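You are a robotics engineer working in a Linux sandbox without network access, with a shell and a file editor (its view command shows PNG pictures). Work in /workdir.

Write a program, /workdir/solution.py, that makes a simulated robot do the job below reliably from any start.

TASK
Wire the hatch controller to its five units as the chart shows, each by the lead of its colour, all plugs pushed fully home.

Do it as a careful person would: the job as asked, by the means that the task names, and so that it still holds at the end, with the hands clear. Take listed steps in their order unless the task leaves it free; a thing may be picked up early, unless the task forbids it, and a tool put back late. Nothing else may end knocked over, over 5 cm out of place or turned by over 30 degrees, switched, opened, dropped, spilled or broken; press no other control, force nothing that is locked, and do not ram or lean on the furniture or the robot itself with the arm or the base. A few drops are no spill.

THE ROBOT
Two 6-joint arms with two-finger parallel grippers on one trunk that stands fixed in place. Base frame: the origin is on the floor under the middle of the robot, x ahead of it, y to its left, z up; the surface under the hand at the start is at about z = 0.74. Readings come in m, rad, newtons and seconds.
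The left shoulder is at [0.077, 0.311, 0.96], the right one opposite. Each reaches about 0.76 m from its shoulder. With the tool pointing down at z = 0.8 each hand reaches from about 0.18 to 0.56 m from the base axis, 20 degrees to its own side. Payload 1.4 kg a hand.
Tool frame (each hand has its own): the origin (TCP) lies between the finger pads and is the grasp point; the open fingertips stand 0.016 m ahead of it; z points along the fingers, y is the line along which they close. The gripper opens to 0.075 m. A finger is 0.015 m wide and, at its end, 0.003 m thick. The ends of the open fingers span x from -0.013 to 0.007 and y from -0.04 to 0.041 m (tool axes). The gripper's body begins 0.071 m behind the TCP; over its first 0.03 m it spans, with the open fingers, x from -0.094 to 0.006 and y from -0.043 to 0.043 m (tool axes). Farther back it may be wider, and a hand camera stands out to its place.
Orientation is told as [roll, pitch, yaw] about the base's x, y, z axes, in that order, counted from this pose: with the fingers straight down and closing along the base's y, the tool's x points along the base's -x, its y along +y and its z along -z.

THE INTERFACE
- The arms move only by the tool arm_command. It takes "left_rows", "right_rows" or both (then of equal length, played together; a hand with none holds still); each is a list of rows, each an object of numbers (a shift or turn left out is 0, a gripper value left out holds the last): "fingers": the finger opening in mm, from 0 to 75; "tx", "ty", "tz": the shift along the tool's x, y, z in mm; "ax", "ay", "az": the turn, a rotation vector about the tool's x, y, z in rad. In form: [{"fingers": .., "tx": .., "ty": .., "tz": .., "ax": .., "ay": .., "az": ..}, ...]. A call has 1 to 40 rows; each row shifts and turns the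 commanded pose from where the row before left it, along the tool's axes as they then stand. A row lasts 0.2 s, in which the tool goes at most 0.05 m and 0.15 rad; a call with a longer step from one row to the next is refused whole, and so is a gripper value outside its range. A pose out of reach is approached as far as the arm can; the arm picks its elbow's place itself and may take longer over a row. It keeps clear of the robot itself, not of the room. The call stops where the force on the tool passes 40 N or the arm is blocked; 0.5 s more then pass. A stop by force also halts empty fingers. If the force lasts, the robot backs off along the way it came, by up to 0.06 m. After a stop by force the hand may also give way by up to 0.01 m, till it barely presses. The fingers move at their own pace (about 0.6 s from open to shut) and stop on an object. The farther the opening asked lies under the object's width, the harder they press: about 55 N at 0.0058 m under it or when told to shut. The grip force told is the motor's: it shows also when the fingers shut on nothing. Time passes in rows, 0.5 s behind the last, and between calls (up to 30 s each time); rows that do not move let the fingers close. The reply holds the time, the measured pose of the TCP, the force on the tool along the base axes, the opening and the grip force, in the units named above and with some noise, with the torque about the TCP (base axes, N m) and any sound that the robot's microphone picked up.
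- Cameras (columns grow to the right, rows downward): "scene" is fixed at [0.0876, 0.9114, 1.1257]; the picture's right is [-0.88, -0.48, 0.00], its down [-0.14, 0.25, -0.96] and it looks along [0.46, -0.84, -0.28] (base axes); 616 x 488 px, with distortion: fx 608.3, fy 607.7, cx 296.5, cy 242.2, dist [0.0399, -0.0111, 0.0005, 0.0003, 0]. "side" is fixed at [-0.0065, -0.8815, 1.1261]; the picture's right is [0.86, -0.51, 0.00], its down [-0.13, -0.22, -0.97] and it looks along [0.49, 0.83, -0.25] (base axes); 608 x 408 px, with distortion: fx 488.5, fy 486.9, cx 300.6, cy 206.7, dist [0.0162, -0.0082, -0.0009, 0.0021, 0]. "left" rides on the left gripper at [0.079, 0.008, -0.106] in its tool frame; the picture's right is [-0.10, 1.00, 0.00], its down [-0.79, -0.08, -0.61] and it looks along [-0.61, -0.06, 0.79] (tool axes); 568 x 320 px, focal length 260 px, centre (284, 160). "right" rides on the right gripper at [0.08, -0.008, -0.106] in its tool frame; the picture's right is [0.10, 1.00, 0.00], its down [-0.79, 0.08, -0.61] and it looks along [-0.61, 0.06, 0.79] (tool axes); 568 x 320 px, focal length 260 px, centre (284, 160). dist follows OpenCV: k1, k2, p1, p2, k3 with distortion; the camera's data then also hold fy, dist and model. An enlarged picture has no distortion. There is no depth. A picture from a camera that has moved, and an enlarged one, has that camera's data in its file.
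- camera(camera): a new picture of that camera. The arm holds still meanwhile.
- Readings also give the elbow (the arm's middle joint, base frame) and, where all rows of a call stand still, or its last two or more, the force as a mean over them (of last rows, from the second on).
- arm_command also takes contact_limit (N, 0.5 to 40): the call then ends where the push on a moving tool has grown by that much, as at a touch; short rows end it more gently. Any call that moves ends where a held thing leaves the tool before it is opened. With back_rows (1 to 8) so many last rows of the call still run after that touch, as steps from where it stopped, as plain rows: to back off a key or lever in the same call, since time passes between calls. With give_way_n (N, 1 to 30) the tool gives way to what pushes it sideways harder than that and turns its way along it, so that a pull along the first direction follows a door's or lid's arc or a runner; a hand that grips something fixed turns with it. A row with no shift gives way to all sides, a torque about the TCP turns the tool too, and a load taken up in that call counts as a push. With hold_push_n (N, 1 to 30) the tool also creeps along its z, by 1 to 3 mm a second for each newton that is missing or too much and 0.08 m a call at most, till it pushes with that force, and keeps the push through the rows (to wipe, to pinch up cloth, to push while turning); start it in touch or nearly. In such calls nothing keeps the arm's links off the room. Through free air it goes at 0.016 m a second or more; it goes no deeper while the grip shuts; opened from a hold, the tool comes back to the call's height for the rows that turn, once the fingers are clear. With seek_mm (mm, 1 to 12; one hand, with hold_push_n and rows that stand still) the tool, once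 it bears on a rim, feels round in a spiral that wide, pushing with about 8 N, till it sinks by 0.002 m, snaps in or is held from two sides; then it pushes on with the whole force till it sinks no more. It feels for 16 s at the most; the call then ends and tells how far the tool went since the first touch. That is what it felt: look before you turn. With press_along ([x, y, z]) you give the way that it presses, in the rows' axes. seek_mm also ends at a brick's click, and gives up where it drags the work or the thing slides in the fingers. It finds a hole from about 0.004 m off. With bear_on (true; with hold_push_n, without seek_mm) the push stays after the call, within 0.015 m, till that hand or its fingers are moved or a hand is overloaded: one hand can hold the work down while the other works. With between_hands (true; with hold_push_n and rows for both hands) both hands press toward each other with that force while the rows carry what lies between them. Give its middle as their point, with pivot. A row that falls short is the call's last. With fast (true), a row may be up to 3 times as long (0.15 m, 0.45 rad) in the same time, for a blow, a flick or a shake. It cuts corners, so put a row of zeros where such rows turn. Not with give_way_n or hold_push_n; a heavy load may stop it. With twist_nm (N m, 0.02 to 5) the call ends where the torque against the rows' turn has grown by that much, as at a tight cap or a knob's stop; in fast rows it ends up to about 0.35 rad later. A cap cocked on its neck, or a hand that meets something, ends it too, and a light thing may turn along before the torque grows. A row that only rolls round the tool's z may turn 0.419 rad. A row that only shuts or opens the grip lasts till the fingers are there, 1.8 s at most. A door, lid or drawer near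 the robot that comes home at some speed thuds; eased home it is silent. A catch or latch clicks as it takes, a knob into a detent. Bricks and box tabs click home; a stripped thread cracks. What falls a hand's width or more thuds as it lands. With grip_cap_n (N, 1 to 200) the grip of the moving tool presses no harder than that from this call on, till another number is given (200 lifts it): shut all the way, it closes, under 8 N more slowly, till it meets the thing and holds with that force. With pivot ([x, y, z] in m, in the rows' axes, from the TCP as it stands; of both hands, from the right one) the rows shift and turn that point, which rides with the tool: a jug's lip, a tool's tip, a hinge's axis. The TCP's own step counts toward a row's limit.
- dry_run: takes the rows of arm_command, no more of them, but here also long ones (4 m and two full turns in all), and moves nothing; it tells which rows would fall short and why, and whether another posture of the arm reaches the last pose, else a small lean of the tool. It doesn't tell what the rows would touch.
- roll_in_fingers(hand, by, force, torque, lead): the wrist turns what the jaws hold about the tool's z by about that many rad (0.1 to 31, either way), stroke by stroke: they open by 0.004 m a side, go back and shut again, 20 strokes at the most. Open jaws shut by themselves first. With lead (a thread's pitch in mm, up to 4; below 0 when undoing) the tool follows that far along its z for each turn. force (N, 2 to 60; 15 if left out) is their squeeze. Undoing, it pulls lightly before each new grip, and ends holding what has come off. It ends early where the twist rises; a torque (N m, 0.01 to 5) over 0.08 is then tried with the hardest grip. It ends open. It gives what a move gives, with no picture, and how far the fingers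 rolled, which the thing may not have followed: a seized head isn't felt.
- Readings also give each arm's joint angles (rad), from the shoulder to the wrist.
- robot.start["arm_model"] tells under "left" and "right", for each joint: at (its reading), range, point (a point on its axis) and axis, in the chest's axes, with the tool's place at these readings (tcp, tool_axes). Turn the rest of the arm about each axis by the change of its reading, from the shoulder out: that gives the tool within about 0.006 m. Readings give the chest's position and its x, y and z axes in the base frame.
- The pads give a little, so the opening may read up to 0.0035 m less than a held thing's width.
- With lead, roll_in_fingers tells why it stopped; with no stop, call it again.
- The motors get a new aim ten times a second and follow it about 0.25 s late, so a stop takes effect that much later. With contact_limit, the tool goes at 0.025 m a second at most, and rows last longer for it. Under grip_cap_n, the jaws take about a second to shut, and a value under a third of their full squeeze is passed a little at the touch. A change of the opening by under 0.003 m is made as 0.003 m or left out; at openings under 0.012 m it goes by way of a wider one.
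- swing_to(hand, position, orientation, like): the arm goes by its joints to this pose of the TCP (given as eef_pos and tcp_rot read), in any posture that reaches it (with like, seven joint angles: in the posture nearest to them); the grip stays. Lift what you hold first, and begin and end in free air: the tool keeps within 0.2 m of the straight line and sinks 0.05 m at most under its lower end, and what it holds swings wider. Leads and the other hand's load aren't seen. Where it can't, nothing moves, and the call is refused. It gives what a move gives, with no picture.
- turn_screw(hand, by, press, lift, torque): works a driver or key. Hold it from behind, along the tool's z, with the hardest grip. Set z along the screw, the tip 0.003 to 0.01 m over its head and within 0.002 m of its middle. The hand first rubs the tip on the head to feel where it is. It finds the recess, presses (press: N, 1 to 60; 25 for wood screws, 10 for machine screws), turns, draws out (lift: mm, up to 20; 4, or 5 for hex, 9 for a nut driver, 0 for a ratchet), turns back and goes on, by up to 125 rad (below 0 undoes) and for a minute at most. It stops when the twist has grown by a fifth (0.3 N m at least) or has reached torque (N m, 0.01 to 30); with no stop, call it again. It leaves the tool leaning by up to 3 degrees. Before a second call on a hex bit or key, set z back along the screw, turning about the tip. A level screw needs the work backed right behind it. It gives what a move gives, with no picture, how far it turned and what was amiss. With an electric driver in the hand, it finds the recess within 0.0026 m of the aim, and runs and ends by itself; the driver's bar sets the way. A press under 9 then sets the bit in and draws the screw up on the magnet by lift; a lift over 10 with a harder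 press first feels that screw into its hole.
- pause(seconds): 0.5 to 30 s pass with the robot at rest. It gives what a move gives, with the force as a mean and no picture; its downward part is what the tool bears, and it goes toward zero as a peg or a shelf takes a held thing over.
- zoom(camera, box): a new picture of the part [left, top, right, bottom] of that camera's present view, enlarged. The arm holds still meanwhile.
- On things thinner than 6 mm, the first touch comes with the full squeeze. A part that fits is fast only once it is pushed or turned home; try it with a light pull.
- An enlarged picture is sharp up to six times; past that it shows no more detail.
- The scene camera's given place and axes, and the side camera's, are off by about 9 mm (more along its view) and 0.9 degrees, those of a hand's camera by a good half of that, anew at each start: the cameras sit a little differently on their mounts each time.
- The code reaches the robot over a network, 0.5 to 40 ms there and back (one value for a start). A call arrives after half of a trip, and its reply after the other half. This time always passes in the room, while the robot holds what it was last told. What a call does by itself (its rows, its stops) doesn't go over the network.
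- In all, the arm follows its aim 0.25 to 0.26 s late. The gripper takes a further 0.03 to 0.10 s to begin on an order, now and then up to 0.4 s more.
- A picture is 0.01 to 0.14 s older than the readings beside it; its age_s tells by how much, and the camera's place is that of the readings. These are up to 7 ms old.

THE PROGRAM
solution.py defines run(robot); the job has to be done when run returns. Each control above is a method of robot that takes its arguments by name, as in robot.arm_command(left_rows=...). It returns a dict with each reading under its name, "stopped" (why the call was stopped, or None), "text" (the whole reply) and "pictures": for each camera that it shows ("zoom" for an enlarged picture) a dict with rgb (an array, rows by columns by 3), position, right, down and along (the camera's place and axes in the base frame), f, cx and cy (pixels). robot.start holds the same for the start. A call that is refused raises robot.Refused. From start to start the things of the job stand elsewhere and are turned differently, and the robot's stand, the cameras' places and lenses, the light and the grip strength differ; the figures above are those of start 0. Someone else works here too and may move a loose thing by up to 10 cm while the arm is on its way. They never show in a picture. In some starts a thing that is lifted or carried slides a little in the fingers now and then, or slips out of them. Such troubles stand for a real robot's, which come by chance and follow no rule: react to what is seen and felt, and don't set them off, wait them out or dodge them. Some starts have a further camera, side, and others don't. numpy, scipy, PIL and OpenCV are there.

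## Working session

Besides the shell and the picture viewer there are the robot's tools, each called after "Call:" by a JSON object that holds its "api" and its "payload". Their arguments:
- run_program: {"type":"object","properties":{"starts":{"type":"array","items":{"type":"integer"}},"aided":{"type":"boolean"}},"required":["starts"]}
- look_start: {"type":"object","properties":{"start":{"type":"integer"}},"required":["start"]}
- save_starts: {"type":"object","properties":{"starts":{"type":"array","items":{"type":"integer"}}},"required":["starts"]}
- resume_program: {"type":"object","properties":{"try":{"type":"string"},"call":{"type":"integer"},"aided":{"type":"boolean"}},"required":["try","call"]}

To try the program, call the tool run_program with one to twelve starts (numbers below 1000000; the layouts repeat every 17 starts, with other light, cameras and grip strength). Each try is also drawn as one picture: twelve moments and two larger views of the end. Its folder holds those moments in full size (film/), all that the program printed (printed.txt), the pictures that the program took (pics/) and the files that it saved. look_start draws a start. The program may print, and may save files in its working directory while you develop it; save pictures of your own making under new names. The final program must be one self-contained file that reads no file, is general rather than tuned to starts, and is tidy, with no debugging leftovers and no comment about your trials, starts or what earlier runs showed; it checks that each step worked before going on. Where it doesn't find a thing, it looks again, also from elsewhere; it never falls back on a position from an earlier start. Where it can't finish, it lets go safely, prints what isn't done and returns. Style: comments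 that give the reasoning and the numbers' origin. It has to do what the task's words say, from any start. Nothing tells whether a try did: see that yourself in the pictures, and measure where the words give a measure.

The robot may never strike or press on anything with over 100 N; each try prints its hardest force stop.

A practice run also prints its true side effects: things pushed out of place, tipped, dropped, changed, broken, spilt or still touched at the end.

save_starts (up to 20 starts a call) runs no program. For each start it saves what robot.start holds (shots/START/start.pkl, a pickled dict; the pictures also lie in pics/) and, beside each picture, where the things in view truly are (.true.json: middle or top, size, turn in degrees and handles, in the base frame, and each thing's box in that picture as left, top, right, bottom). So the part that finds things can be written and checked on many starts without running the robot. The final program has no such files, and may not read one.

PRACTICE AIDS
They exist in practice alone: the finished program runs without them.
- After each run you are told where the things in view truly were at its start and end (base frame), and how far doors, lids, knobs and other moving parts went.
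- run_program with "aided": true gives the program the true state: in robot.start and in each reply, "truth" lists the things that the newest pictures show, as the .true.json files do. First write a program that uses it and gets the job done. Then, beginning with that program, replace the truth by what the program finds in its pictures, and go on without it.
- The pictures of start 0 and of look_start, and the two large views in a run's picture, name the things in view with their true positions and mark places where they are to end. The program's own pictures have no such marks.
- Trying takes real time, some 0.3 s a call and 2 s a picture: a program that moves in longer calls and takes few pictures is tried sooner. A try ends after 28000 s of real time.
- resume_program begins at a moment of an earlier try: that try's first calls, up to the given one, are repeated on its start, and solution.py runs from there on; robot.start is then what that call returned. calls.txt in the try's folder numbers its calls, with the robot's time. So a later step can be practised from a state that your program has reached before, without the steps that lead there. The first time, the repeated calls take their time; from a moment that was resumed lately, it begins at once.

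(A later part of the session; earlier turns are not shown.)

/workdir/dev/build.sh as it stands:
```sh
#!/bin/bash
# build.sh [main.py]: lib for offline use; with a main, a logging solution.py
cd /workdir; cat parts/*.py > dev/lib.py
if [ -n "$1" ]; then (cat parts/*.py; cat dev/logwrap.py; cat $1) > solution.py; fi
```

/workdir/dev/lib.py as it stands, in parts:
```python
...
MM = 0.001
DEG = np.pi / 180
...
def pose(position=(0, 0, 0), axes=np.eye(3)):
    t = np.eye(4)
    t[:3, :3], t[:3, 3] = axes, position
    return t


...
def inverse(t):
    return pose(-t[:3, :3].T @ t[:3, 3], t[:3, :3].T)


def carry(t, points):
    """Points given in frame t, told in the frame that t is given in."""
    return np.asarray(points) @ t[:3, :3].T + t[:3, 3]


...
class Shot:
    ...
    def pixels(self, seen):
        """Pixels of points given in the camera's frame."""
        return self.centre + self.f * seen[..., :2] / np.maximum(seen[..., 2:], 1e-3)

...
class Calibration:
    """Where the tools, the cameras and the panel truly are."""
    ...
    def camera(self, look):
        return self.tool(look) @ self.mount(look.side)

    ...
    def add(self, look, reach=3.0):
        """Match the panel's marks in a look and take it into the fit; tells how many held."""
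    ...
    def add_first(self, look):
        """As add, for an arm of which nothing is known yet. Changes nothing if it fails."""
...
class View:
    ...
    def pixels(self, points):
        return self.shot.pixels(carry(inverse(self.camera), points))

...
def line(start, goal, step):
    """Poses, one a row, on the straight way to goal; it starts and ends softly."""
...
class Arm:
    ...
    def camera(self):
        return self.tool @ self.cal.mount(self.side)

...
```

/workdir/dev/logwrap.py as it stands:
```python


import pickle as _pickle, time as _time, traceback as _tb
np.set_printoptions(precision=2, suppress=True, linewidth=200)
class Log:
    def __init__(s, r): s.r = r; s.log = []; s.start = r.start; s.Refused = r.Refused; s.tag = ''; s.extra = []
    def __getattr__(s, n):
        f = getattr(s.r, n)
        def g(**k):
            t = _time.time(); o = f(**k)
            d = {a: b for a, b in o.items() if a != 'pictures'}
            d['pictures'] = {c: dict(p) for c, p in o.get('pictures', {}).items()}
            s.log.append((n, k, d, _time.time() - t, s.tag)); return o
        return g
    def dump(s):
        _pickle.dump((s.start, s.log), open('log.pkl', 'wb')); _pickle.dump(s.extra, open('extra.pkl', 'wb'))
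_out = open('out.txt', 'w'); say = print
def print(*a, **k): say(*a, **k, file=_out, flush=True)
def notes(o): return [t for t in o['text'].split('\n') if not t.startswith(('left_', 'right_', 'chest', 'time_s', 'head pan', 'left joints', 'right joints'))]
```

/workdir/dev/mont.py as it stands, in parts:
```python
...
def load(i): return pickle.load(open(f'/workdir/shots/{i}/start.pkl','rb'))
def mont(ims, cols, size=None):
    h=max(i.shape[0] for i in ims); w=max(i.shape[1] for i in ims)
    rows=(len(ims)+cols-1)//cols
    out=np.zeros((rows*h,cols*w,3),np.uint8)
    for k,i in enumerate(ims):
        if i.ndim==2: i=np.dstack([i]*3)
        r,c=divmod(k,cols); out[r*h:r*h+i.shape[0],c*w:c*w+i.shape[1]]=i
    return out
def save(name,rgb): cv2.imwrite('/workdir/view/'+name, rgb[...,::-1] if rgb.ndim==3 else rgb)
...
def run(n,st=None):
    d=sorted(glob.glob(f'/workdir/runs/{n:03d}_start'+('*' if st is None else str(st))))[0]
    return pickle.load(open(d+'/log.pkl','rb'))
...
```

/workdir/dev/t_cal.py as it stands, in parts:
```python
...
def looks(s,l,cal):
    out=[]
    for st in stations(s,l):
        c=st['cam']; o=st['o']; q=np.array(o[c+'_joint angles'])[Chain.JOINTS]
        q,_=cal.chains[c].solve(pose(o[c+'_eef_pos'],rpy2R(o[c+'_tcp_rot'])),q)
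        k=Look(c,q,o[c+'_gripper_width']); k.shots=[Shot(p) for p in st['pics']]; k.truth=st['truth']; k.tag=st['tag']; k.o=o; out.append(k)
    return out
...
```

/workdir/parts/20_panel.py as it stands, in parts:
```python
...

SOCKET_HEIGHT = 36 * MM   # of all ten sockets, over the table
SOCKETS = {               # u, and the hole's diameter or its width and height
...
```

View /workdir/view/a.png

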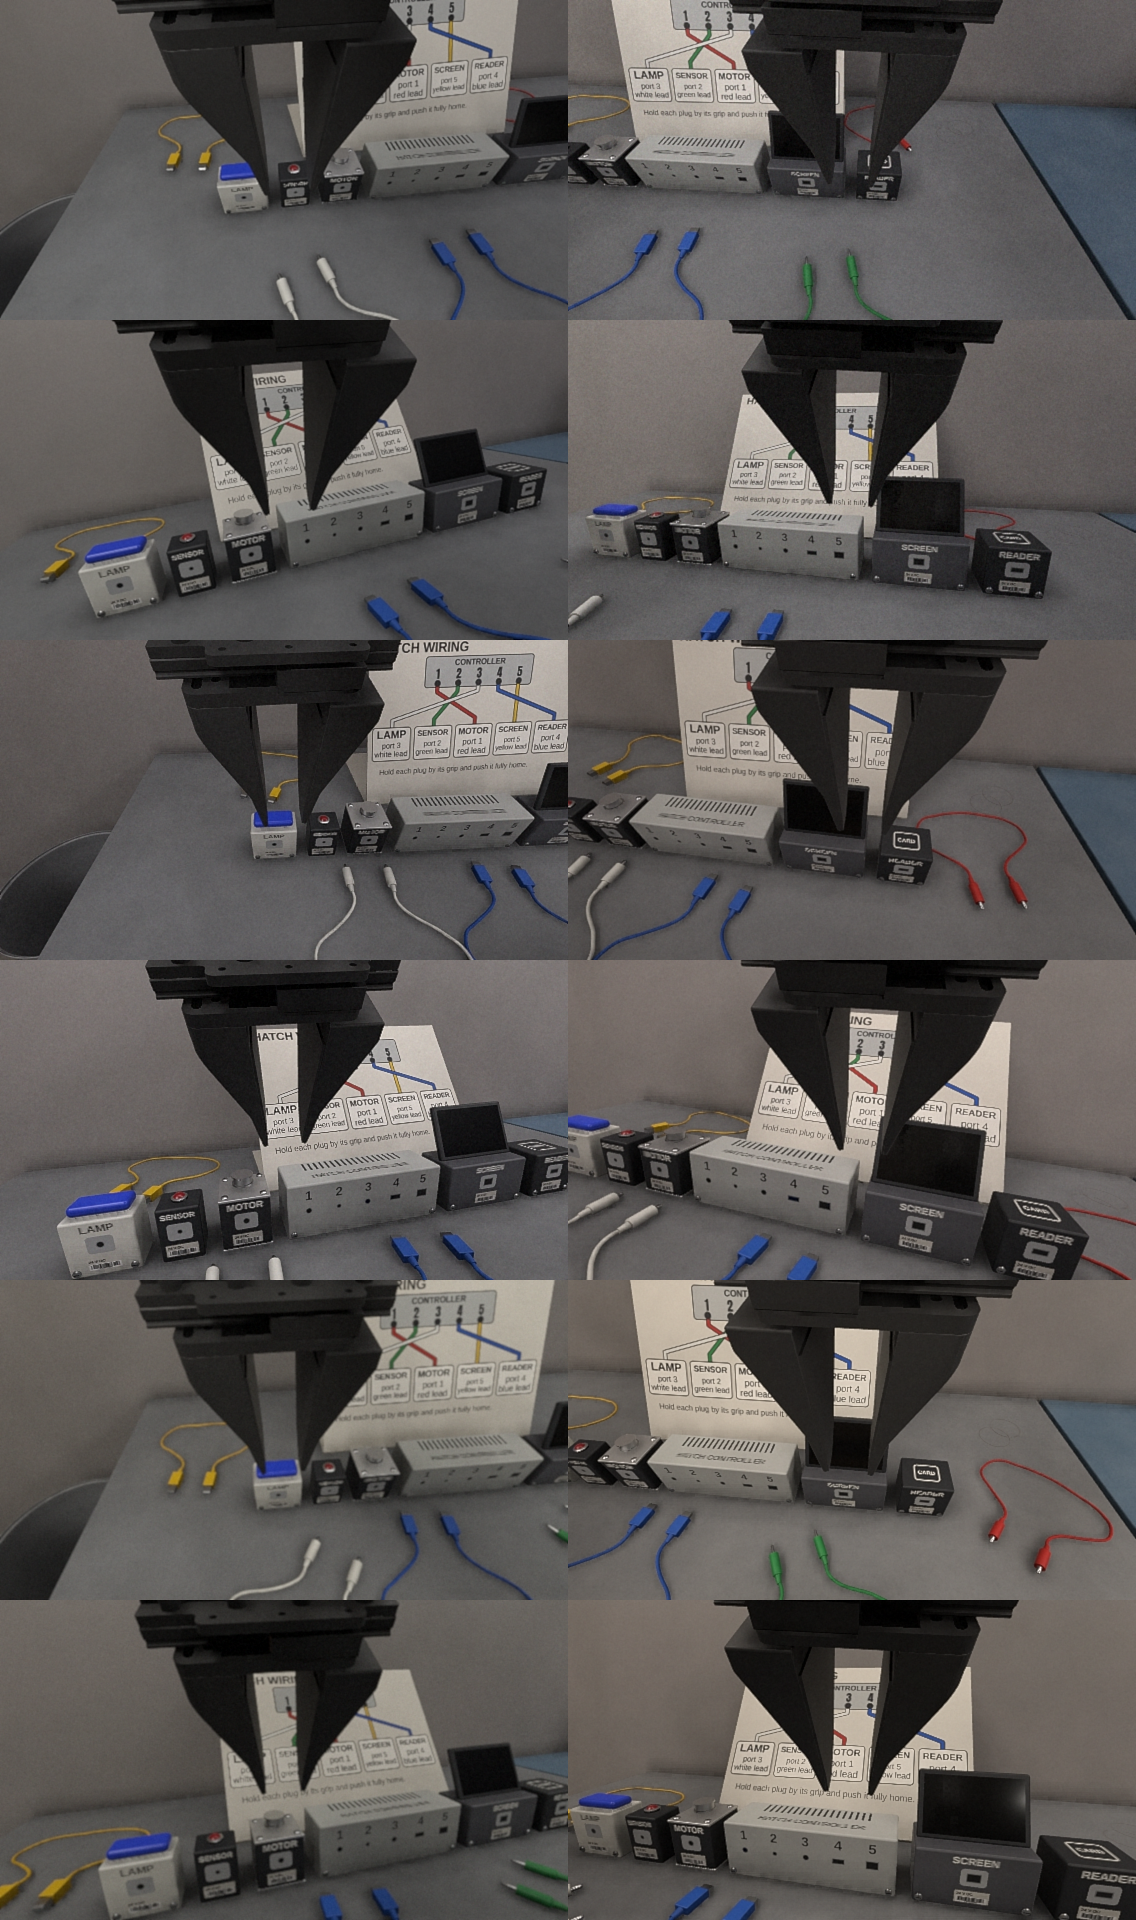

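```bash
cd /workdir
python -c "
import sys; sys.path.insert(0,'dev')
from mont import *
import re,collections
C=collections.Counter()
for n,s in [(6,0),(6,3),(6,8),(7,0),(7,3),(8,0),(8,11),(9,0),(9,11),(10,0),(10,11)]:
    st,log=run(n,s)
    for e in log:
        if e[0] in('arm_command','swing_to'):
            for t in e[2]['text'].split('\n'):
                if not t.startswith(('left_', 'right_', 'chest', 'time_s', 'head pan', 'left joints', 'right joints')): C[re.sub(r'[-\d.]+','#',t)[:330]+' || '+str(e[2]['stopped'])[:40]]+=1
for k,v in C.most_common(): print(v,k)
print([k for k in log[0][2]]); print([ (k,e[2][k]) for e in log if 'heard' in e[2]['text'] for k in e[2] if k not in log[0][2]])
print(st['arm_model']['left'])
"; ls runs/010_start0/pics | head -8; ls runs/010_start0/pics | wc -l; du -sh runs/010_start0/*; df -h /workdir | tail -1; head -5 runs/010_start0/calls.txt | cut -c1-200
```

```text
138 stops so far: # || None
5 heard: snap || None
4 left hand out of reach, approached as far as the arm can: row # (row #: the arm would meet the other arm; short by # m and # rad) || None
4 stops so far: # || stopped in row 2 (right hand): the arm w
3 stopped in row # (right hand): the arm was blocked; the commanded pose is now the measured one || stopped in row 2 (right hand): the arm w
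2 the left tool went since the first touch: [#, #, #] || None
2 stops so far: #, the hardest at # N || None
2 stops so far: # || stopped in row 2 (left hand): the arm wa
2 stopped in row # (left hand): the arm was blocked; the commanded pose is now the measured one || stopped in row 2 (left hand): the arm wa
2 stops so far: # || stopped in row 1 (right hand): the arm w
2 stopped in row # (right hand): the arm was blocked; the commanded pose is now the measured one || stopped in row 1 (right hand): the arm w
1 left hand out of reach, approached as far as the arm can: row # (row #: the arm is stretched; short by # m and # rad) || None
1 the left wrist leant on something, up to # N || stopped in row 16 (left hand): the force
1 stops so far: #, the hardest at # N || stopped in row 16 (left hand): the force
1 stopped in row # (left hand): the force on the tool passed its limit at # N (the readings are from after the stop) (forearm on the other arm); the commanded pose is now the measured one || stopped in row 16 (left hand): the force
1 the right forearm leant on something, up to # N || stopped in row 5 (right hand): the arm w
1 stops so far: #, the hardest at # N || stopped in row 5 (right hand): the arm w
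1 stopped in row # (right hand): the arm was blocked (arm near the other arm); the commanded pose is now the measured one || stopped in row 5 (right hand): the arm w
1 stops so far: #, the hardest at # N || stopped in row 2 (left hand): the arm wa
1 stopped in row # (left hand): the arm was blocked (arm near the other arm); the commanded pose is now the measured one || stopped in row 2 (left hand): the arm wa
1 stops so far: #, the hardest at # N || stopped in row 1 (left hand): the arm wa
1 stopped in row # (left hand): the arm was blocked (arm near the other arm); the commanded pose is now the measured one || stopped in row 1 (left hand): the arm wa
1 right hand out of reach, approached as far as the arm can: row # (row #: the arm would meet the other arm; short by # m and # rad) || None
1 stopped in row # (right hand): the arm was blocked (hand on something outside); the commanded pose is now the measured one || stopped in row 2 (right hand): the arm w
1 stops so far: # || stopped in row 10 (right hand): the arm 
1 stopped in row # (right hand): the arm was blocked (hand on something outside); the commanded pose is now the measured one || stopped in row 10 (right hand): the arm 
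1 stops so far: # || stopped in row 1 (left hand): the arm wa
1 stopped in row # (left hand): the arm was blocked; the commanded pose is now the measured one || stopped in row 1 (left hand): the arm wa
1 stops so far: # || stopped in row 10 (left hand): the arm w
1 stopped in row # (left hand): the arm was blocked (hand on something outside); the commanded pose is now the measured one || stopped in row 10 (left hand): the arm w
['stopped', 'text', 'time_s', 'left_eef_pos', 'left_tcp_rot', 'left_wrist_force', 'left_moment', 'left_gripper_width', 'left_grasp_force', 'left_joint angles', 'left_elbow', 'right_eef_pos', 'right_tcp_rot', 'right_wrist_force', 'right_moment', 'right_gripper_width', 'right_grasp_force', 'right_joint angles', 'right_elbow', "left joints allow a turn about the tool's z of", 'chest position', 'chest axes', 'truth', 'pictures']
[("right joints allow a turn about the tool's z of", [2.094, -2.094]), ('heard', 'snap')]
{'at': [0.50911, 0.22201, 0.0, 1.4481, 1.46887, 1.56434, 0.5044], 'range': [[-2.58309, 3.01942], [-1.53589, 2.05949], [0.0, 0.0], [0.03491, 3.05433], [-1.53589, 1.53589], [0.03491, 3.10669], [-2.05949, 2.05949]], 'point': [[0.06, 0.3, -0.0409], [0.0775, 0.2902, 0.0], [0.0775, 0.2902, 0.0], [0.1282, 0.2619, 0.2575], [0.3463, 0.1402, 0.2929], [0.3809, 0.1208, 0.219], [0.3464, 0.1398, 0.1836]], 'axis': [[0.0, 0.0, -1.0], [0.4874, 0.8732, 0.0], [0.0, 0.0, 0.0], [0.4874, 0.8732, 0.0], [0.4874, 0.8732, 0.0], [0.8732, -0.4874, 0.0026], [0.0009, 0.0069, 1.0]], 'slides': [False, False, False, False, False, False, False], 'tcp': [0.3023, 0.1391, 0.0527], 'tool_axes': [[-1.0, 0.0048, 0.0009], [0.0048, 1.0, -0.0069], [-0.0009, -0.0069, -1.0]]}
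000_left.json
000_left.png
000_right.json
000_right.png
000_scene.json
000_scene.png
000_side.json
000_side.png
228
4.0K	runs/010_start0/calls.txt
8.0K	runs/010_start0/extra.pkl
2.2M	runs/010_start0/film
1.2M	runs/010_start0/film.png
61M	runs/010_start0/log.pkl
4.0K	runs/010_start0/out.txt
29M	runs/010_start0/pics
0	runs/010_start0/printed.txt
56K	runs/010_start0/solution.py
/dev/vda        252G  3.8G   78G   5% /
1 2.0 s arm_command
2 2.7 s arm_command
3 2.7 s zoom
4 2.7 s zoom
5 3.9 s arm_command
```

```bash
cd /workdir && cat > /tmp/a.py <<'EOF'
import sys; sys.path.insert(0,'/workdir/dev')
from t_cal import *
for rn,n in [(3,0),(3,2),(3,5),(3,8),(3,12),(3,15),(4,13),(4,16)]:
    s,l=run(rn,n); cal=Calibration(s); L=looks(s,l,cal)[:14]; known=set()
    for k in L:
        if k.side in known: m=cal.add(k,5)
        elif cal.add_first(k): known.add(k.side)
    ch=[t for o in [s]+[e[2] for e in l] for t in o.get('truth',[]) if 'chart' in t['name']]
    names=set(t['name'] for o in [s]+[e[2] for e in l] for t in o.get('truth',[]))
    print(n,cal.values[24:27]*1e3,round(cal.values[27]/DEG,1), carry(inverse(cal.panel),ch[0]['centre'])*1e3,ch[0]['yaw'],ch[0]['size'],[a for a in names if 'plug' not in a and 'lead' not in a])
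EOF
python /tmp/a.py
```

```text
0 [505.51   8.46 775.97] 1.6 [212.78 -28.37  97.03] -87.0 [0.42, 0.193, 0.265] ['wiring chart']
2 [435.07 -56.06 777.73] -0.5 [212.11  89.04  95.27] -92.0 [0.42, 0.193, 0.265] ['wiring chart']
5 [448.87  13.85 775.56] 2.4 [210.86 -57.87  97.44] -91.0 [0.42, 0.193, 0.265] ['wiring chart']
8 [451.88  32.84 775.18] -2.1 [188.21  56.04  97.82] -90.0 [0.42, 0.193, 0.265] ['wiring chart']
12 [492.36  36.66 775.43] -1.9 [218.73 -29.48  97.57] -89.0 [0.42, 0.193, 0.265] ['wiring chart']
15 [455.44 -96.   774.78] 0.9 [205.98 -40.12  98.22] -92.0 [0.42, 0.193, 0.265] ['wiring chart']
13 [493.11 -12.21 777.65] -1.1 [220.9    1.38  95.35] -90.0 [0.42, 0.193, 0.265] ['wiring chart']
16 [482.15  16.27 776.26] 1.8 [228.44 -49.32  96.74] -88.0 [0.42, 0.193, 0.265] ['wiring chart']
```

```bash
cd /workdir && sed -i 's/SOCKET_HEIGHT = 36 \* MM/SOCKET_HEIGHT = 38 * MM/' parts/20_panel.py && dev/build.sh && cat > /tmp/a.py <<'EOF'
import sys; sys.path.insert(0,'/workdir/dev')
from t_cal import *
import itertools
rn,n=4,0
s,l=run(rn,n); cal=Calibration(s); L=looks(s,l,cal)[:60]; known=set()
for k in L:
    if k.side in known: m=cal.add(k,5)
    elif cal.add_first(k): known.add(k.side)
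out=[]
for i,k in enumerate(L):
    c=inverse(cal.panel)@cal.camera(k); print(i,k.side,len(k.marks),c[:3,3],c[:3,2],[round(s.f) for s in k.shots])
    out.append((c,k.shots))
pickle.dump(out,open('/tmp/v.pkl','wb'))
EOF
python /tmp/a.py | head -62
```

```text
0 left 0 [-0.19  0.25  0.2 ] [ 0.8  -0.32 -0.51] [260, 520, 520]
1 right 26 [-0.27 -0.22  0.21] [ 0.85  0.36 -0.39] [260, 520, 520]
2 left 0 [-0.22  0.31  0.13] [ 0.7  -0.42 -0.58] [260, 520, 520]
3 right 20 [-0.22 -0.17  0.08] [ 0.8   0.58 -0.16] [260, 520, 520]
4 left 2 [-0.18  0.2   0.1 ] [ 0.76 -0.17 -0.63] [260, 520, 520]
5 right 14 [-0.22 -0.14  0.12] [ 0.89 -0.22 -0.41] [260, 520, 520]
6 left 25 [-0.22  0.09  0.12] [ 0.88 -0.33 -0.35] [260, 520, 520]
7 right 9 [-0.24 -0.4   0.13] [ 0.73  0.6  -0.32] [260, 520, 520]
8 left 0 [-0.26  0.07  0.18] [ 0.92  0.25 -0.3 ] [260, 520, 520]
9 right 30 [-0.27 -0.34  0.18] [ 0.83  0.47 -0.3 ] [260, 520, 520]
10 left 6 [-0.19  0.06  0.15] [ 0.77  0.25 -0.59] [260, 520, 520]
11 right 14 [-0.24 -0.25  0.11] [ 0.95 -0.12 -0.28] [260, 520, 520]
12 left 7 [-0.23  0.3   0.14] [ 0.8   0.01 -0.6 ] [260, 520, 520]
13 right 26 [-0.27 -0.05  0.15] [ 0.87  0.02 -0.49] [260, 520, 520]
14 left 12 [-0.23  0.09  0.09] [ 0.77 -0.14 -0.62] [260, 520, 520]
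15 right 21 [-0.24 -0.3   0.11] [ 0.95  0.22 -0.23] [260, 520, 520]
16 left 18 [-0.24  0.26  0.23] [ 0.82  0.07 -0.57] [260, 520, 520]
17 right 27 [-0.22 -0.08  0.22] [ 0.8   0.22 -0.55] [260, 520, 520]
18 left 19 [-0.22  0.15  0.11] [ 0.93  0.09 -0.35] [260, 520, 520]
19 right 13 [-0.26 -0.18  0.12] [ 0.85 -0.11 -0.51] [260, 520, 520]
20 left 20 [-0.22  0.11  0.14] [ 0.93  0.12 -0.36] [260, 520, 520]
21 right 12 [-0.24 -0.23  0.13] [ 0.89 -0.2  -0.41] [260, 520, 520]
22 left 23 [-0.24  0.06  0.14] [ 0.9   0.06 -0.42] [260, 520, 520]
23 right 7 [-0.22 -0.4   0.13] [ 0.61  0.56 -0.56] [260, 520, 520]
24 left 23 [-0.21  0.1   0.16] [ 0.93 -0.22 -0.3 ] [260, 520, 520]
25 right 20 [-0.26 -0.31  0.19] [ 0.96  0.17 -0.2 ] [260, 520, 520]
26 left 6 [-0.19  0.4   0.11] [ 0.74 -0.46 -0.49] [260, 520, 520]
27 right 24 [-0.21  0.03  0.1 ] [ 0.93 -0.2  -0.31] [260, 520, 520]
28 left 12 [-0.22  0.07  0.09] [ 0.74  0.36 -0.57] [260, 520, 520]
29 right 18 [-0.24 -0.28  0.13] [ 0.96  0.06 -0.27] [260, 520, 520]
30 left 14 [-0.23  0.21  0.11] [ 0.77 -0.46 -0.45] [260, 520, 520]
31 right 13 [-0.22 -0.26  0.12] [ 0.86  0.38 -0.35] [260, 520, 520]
32 left 21 [-0.2   0.29  0.17] [ 0.89 -0.27 -0.36] [260, 520, 520]
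33 right 30 [-0.27 -0.12  0.18] [ 0.9   0.23 -0.38] [260, 520, 520]
34 left 17 [-0.24  0.33  0.13] [ 0.83 -0.23 -0.51] [260, 520, 520]
35 right 23 [-0.26 -0.03  0.09] [ 0.9   0.17 -0.39] [260, 520, 520]
36 left 11 [-0.19  0.35  0.15] [ 0.76 -0.12 -0.64] [260, 520, 520]
37 right 16 [-0.23  0.01  0.09] [ 0.81 -0.2  -0.54] [260, 520, 520]
38 left 13 [-0.19  0.12  0.14] [ 0.73 -0.46 -0.51] [260, 520, 520]
39 right 10 [-0.26 -0.27  0.12] [ 0.84 -0.15 -0.52] [260, 520, 520]
40 left 24 [-0.25  0.19  0.22] [ 0.79 -0.07 -0.61] [260, 520, 520]
41 right 18 [-0.25 -0.19  0.24] [ 0.87 -0.15 -0.46] [260, 520, 520]
42 left 15 [-0.18  0.33  0.1 ] [ 0.73 -0.31 -0.61] [260, 520, 520]
43 right 20 [-0.21 -0.09  0.11] [ 0.77  0.25 -0.59] [260, 520, 520]
44 left 14 [-0.19  0.13  0.06] [ 0.91 -0.07 -0.4 ] [260, 520, 520]
45 right 17 [-0.21 -0.12  0.06] [ 0.94  0.03 -0.33] [260, 520, 520]
46 left 12 [-0.2   0.14  0.06] [ 0.91 -0.06 -0.41] [260, 520, 520]
47 right 16 [-0.21 -0.12  0.07] [ 0.94  0.02 -0.33] [260, 520, 520]
48 left 14 [-0.2   0.13  0.06] [ 0.91 -0.06 -0.41] [260, 520, 520]
49 right 15 [-0.22 -0.13  0.06] [ 0.94  0.04 -0.35] [260, 520, 520]
50 left 18 [-0.19  0.13  0.07] [ 0.92 -0.08 -0.38] [260, 520, 520]
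51 right 16 [-0.21 -0.12  0.07] [ 0.95  0.03 -0.32] [260, 520, 520]
52 left 11 [-0.2   0.14  0.05] [ 0.9  -0.07 -0.43] [260, 520, 520]
53 right 14 [-0.22 -0.13  0.05] [ 0.93  0.02 -0.36] [260, 520, 520]
54 left 16 [-0.19  0.14  0.07] [ 0.91 -0.07 -0.41] [260, 520, 520]
55 right 16 [-0.21 -0.12  0.06] [ 0.94  0.03 -0.35] [260, 520, 520]
56 left 16 [-0.2   0.13  0.07] [ 0.92 -0.08 -0.39] [260, 520, 520]
57 right 16 [-0.22 -0.12  0.07] [ 0.94  0.03 -0.33] [260, 520, 520]
58 left 13 [-0.2   0.13  0.07] [ 0.92 -0.08 -0.39] [260, 1040]
59 right 15 [-0.22 -0.12  0.07] [ 0.94  0.03 -0.33] [260, 1040]
```

```bash
cd /workdir && cat > /tmp/b.py <<'EOF'
import sys; sys.path.insert(0,'/workdir/dev')
from t_cal import *
import itertools
V=pickle.load(open('/tmp/v.pkl','rb'))
B=[(-334,-266,0,58,0,78),(-244,-200,0,44,0,72),(-179,-121,0,58,0,68),(-162,-138,17,41,0,84),(-101,101,0,70,0,72),(121,239,0,50,0,68),(121,239,22,60,0,140),(261,329,0,58,0,68)]
ims=[]
for i in (26,23,41,40):
    c,sh=V[i]; s=sh[0]; z=2.5; im=cv2.resize((s.rgb*1.5).clip(0,255).astype(np.uint8),None,fx=z,fy=z,interpolation=cv2.INTER_CUBIC)
    for u0,u1,x0,x1,h0,h1 in B:
        P=np.array([(x,-u,h-38) for x in(x0,x1) for u in(u0,u1) for h in(h0,h1)])*MM
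        p=(s.pixels(carry(inverse(c),P))+.5)*z-.5
        for a,b in itertools.combinations(range(8),2):
            if bin(a^b).count('1')==1: cv2.line(im,tuple(int(v) for v in p[a]*16),tuple(int(v) for v in p[b]*16),(0,255,0),1,cv2.LINE_AA,4)
    ims.append(im[::-1,::-1][150:650])
save('a.png',mont(ims,1))
EOF
python /tmp/b.py
```

```text
(no output)
```

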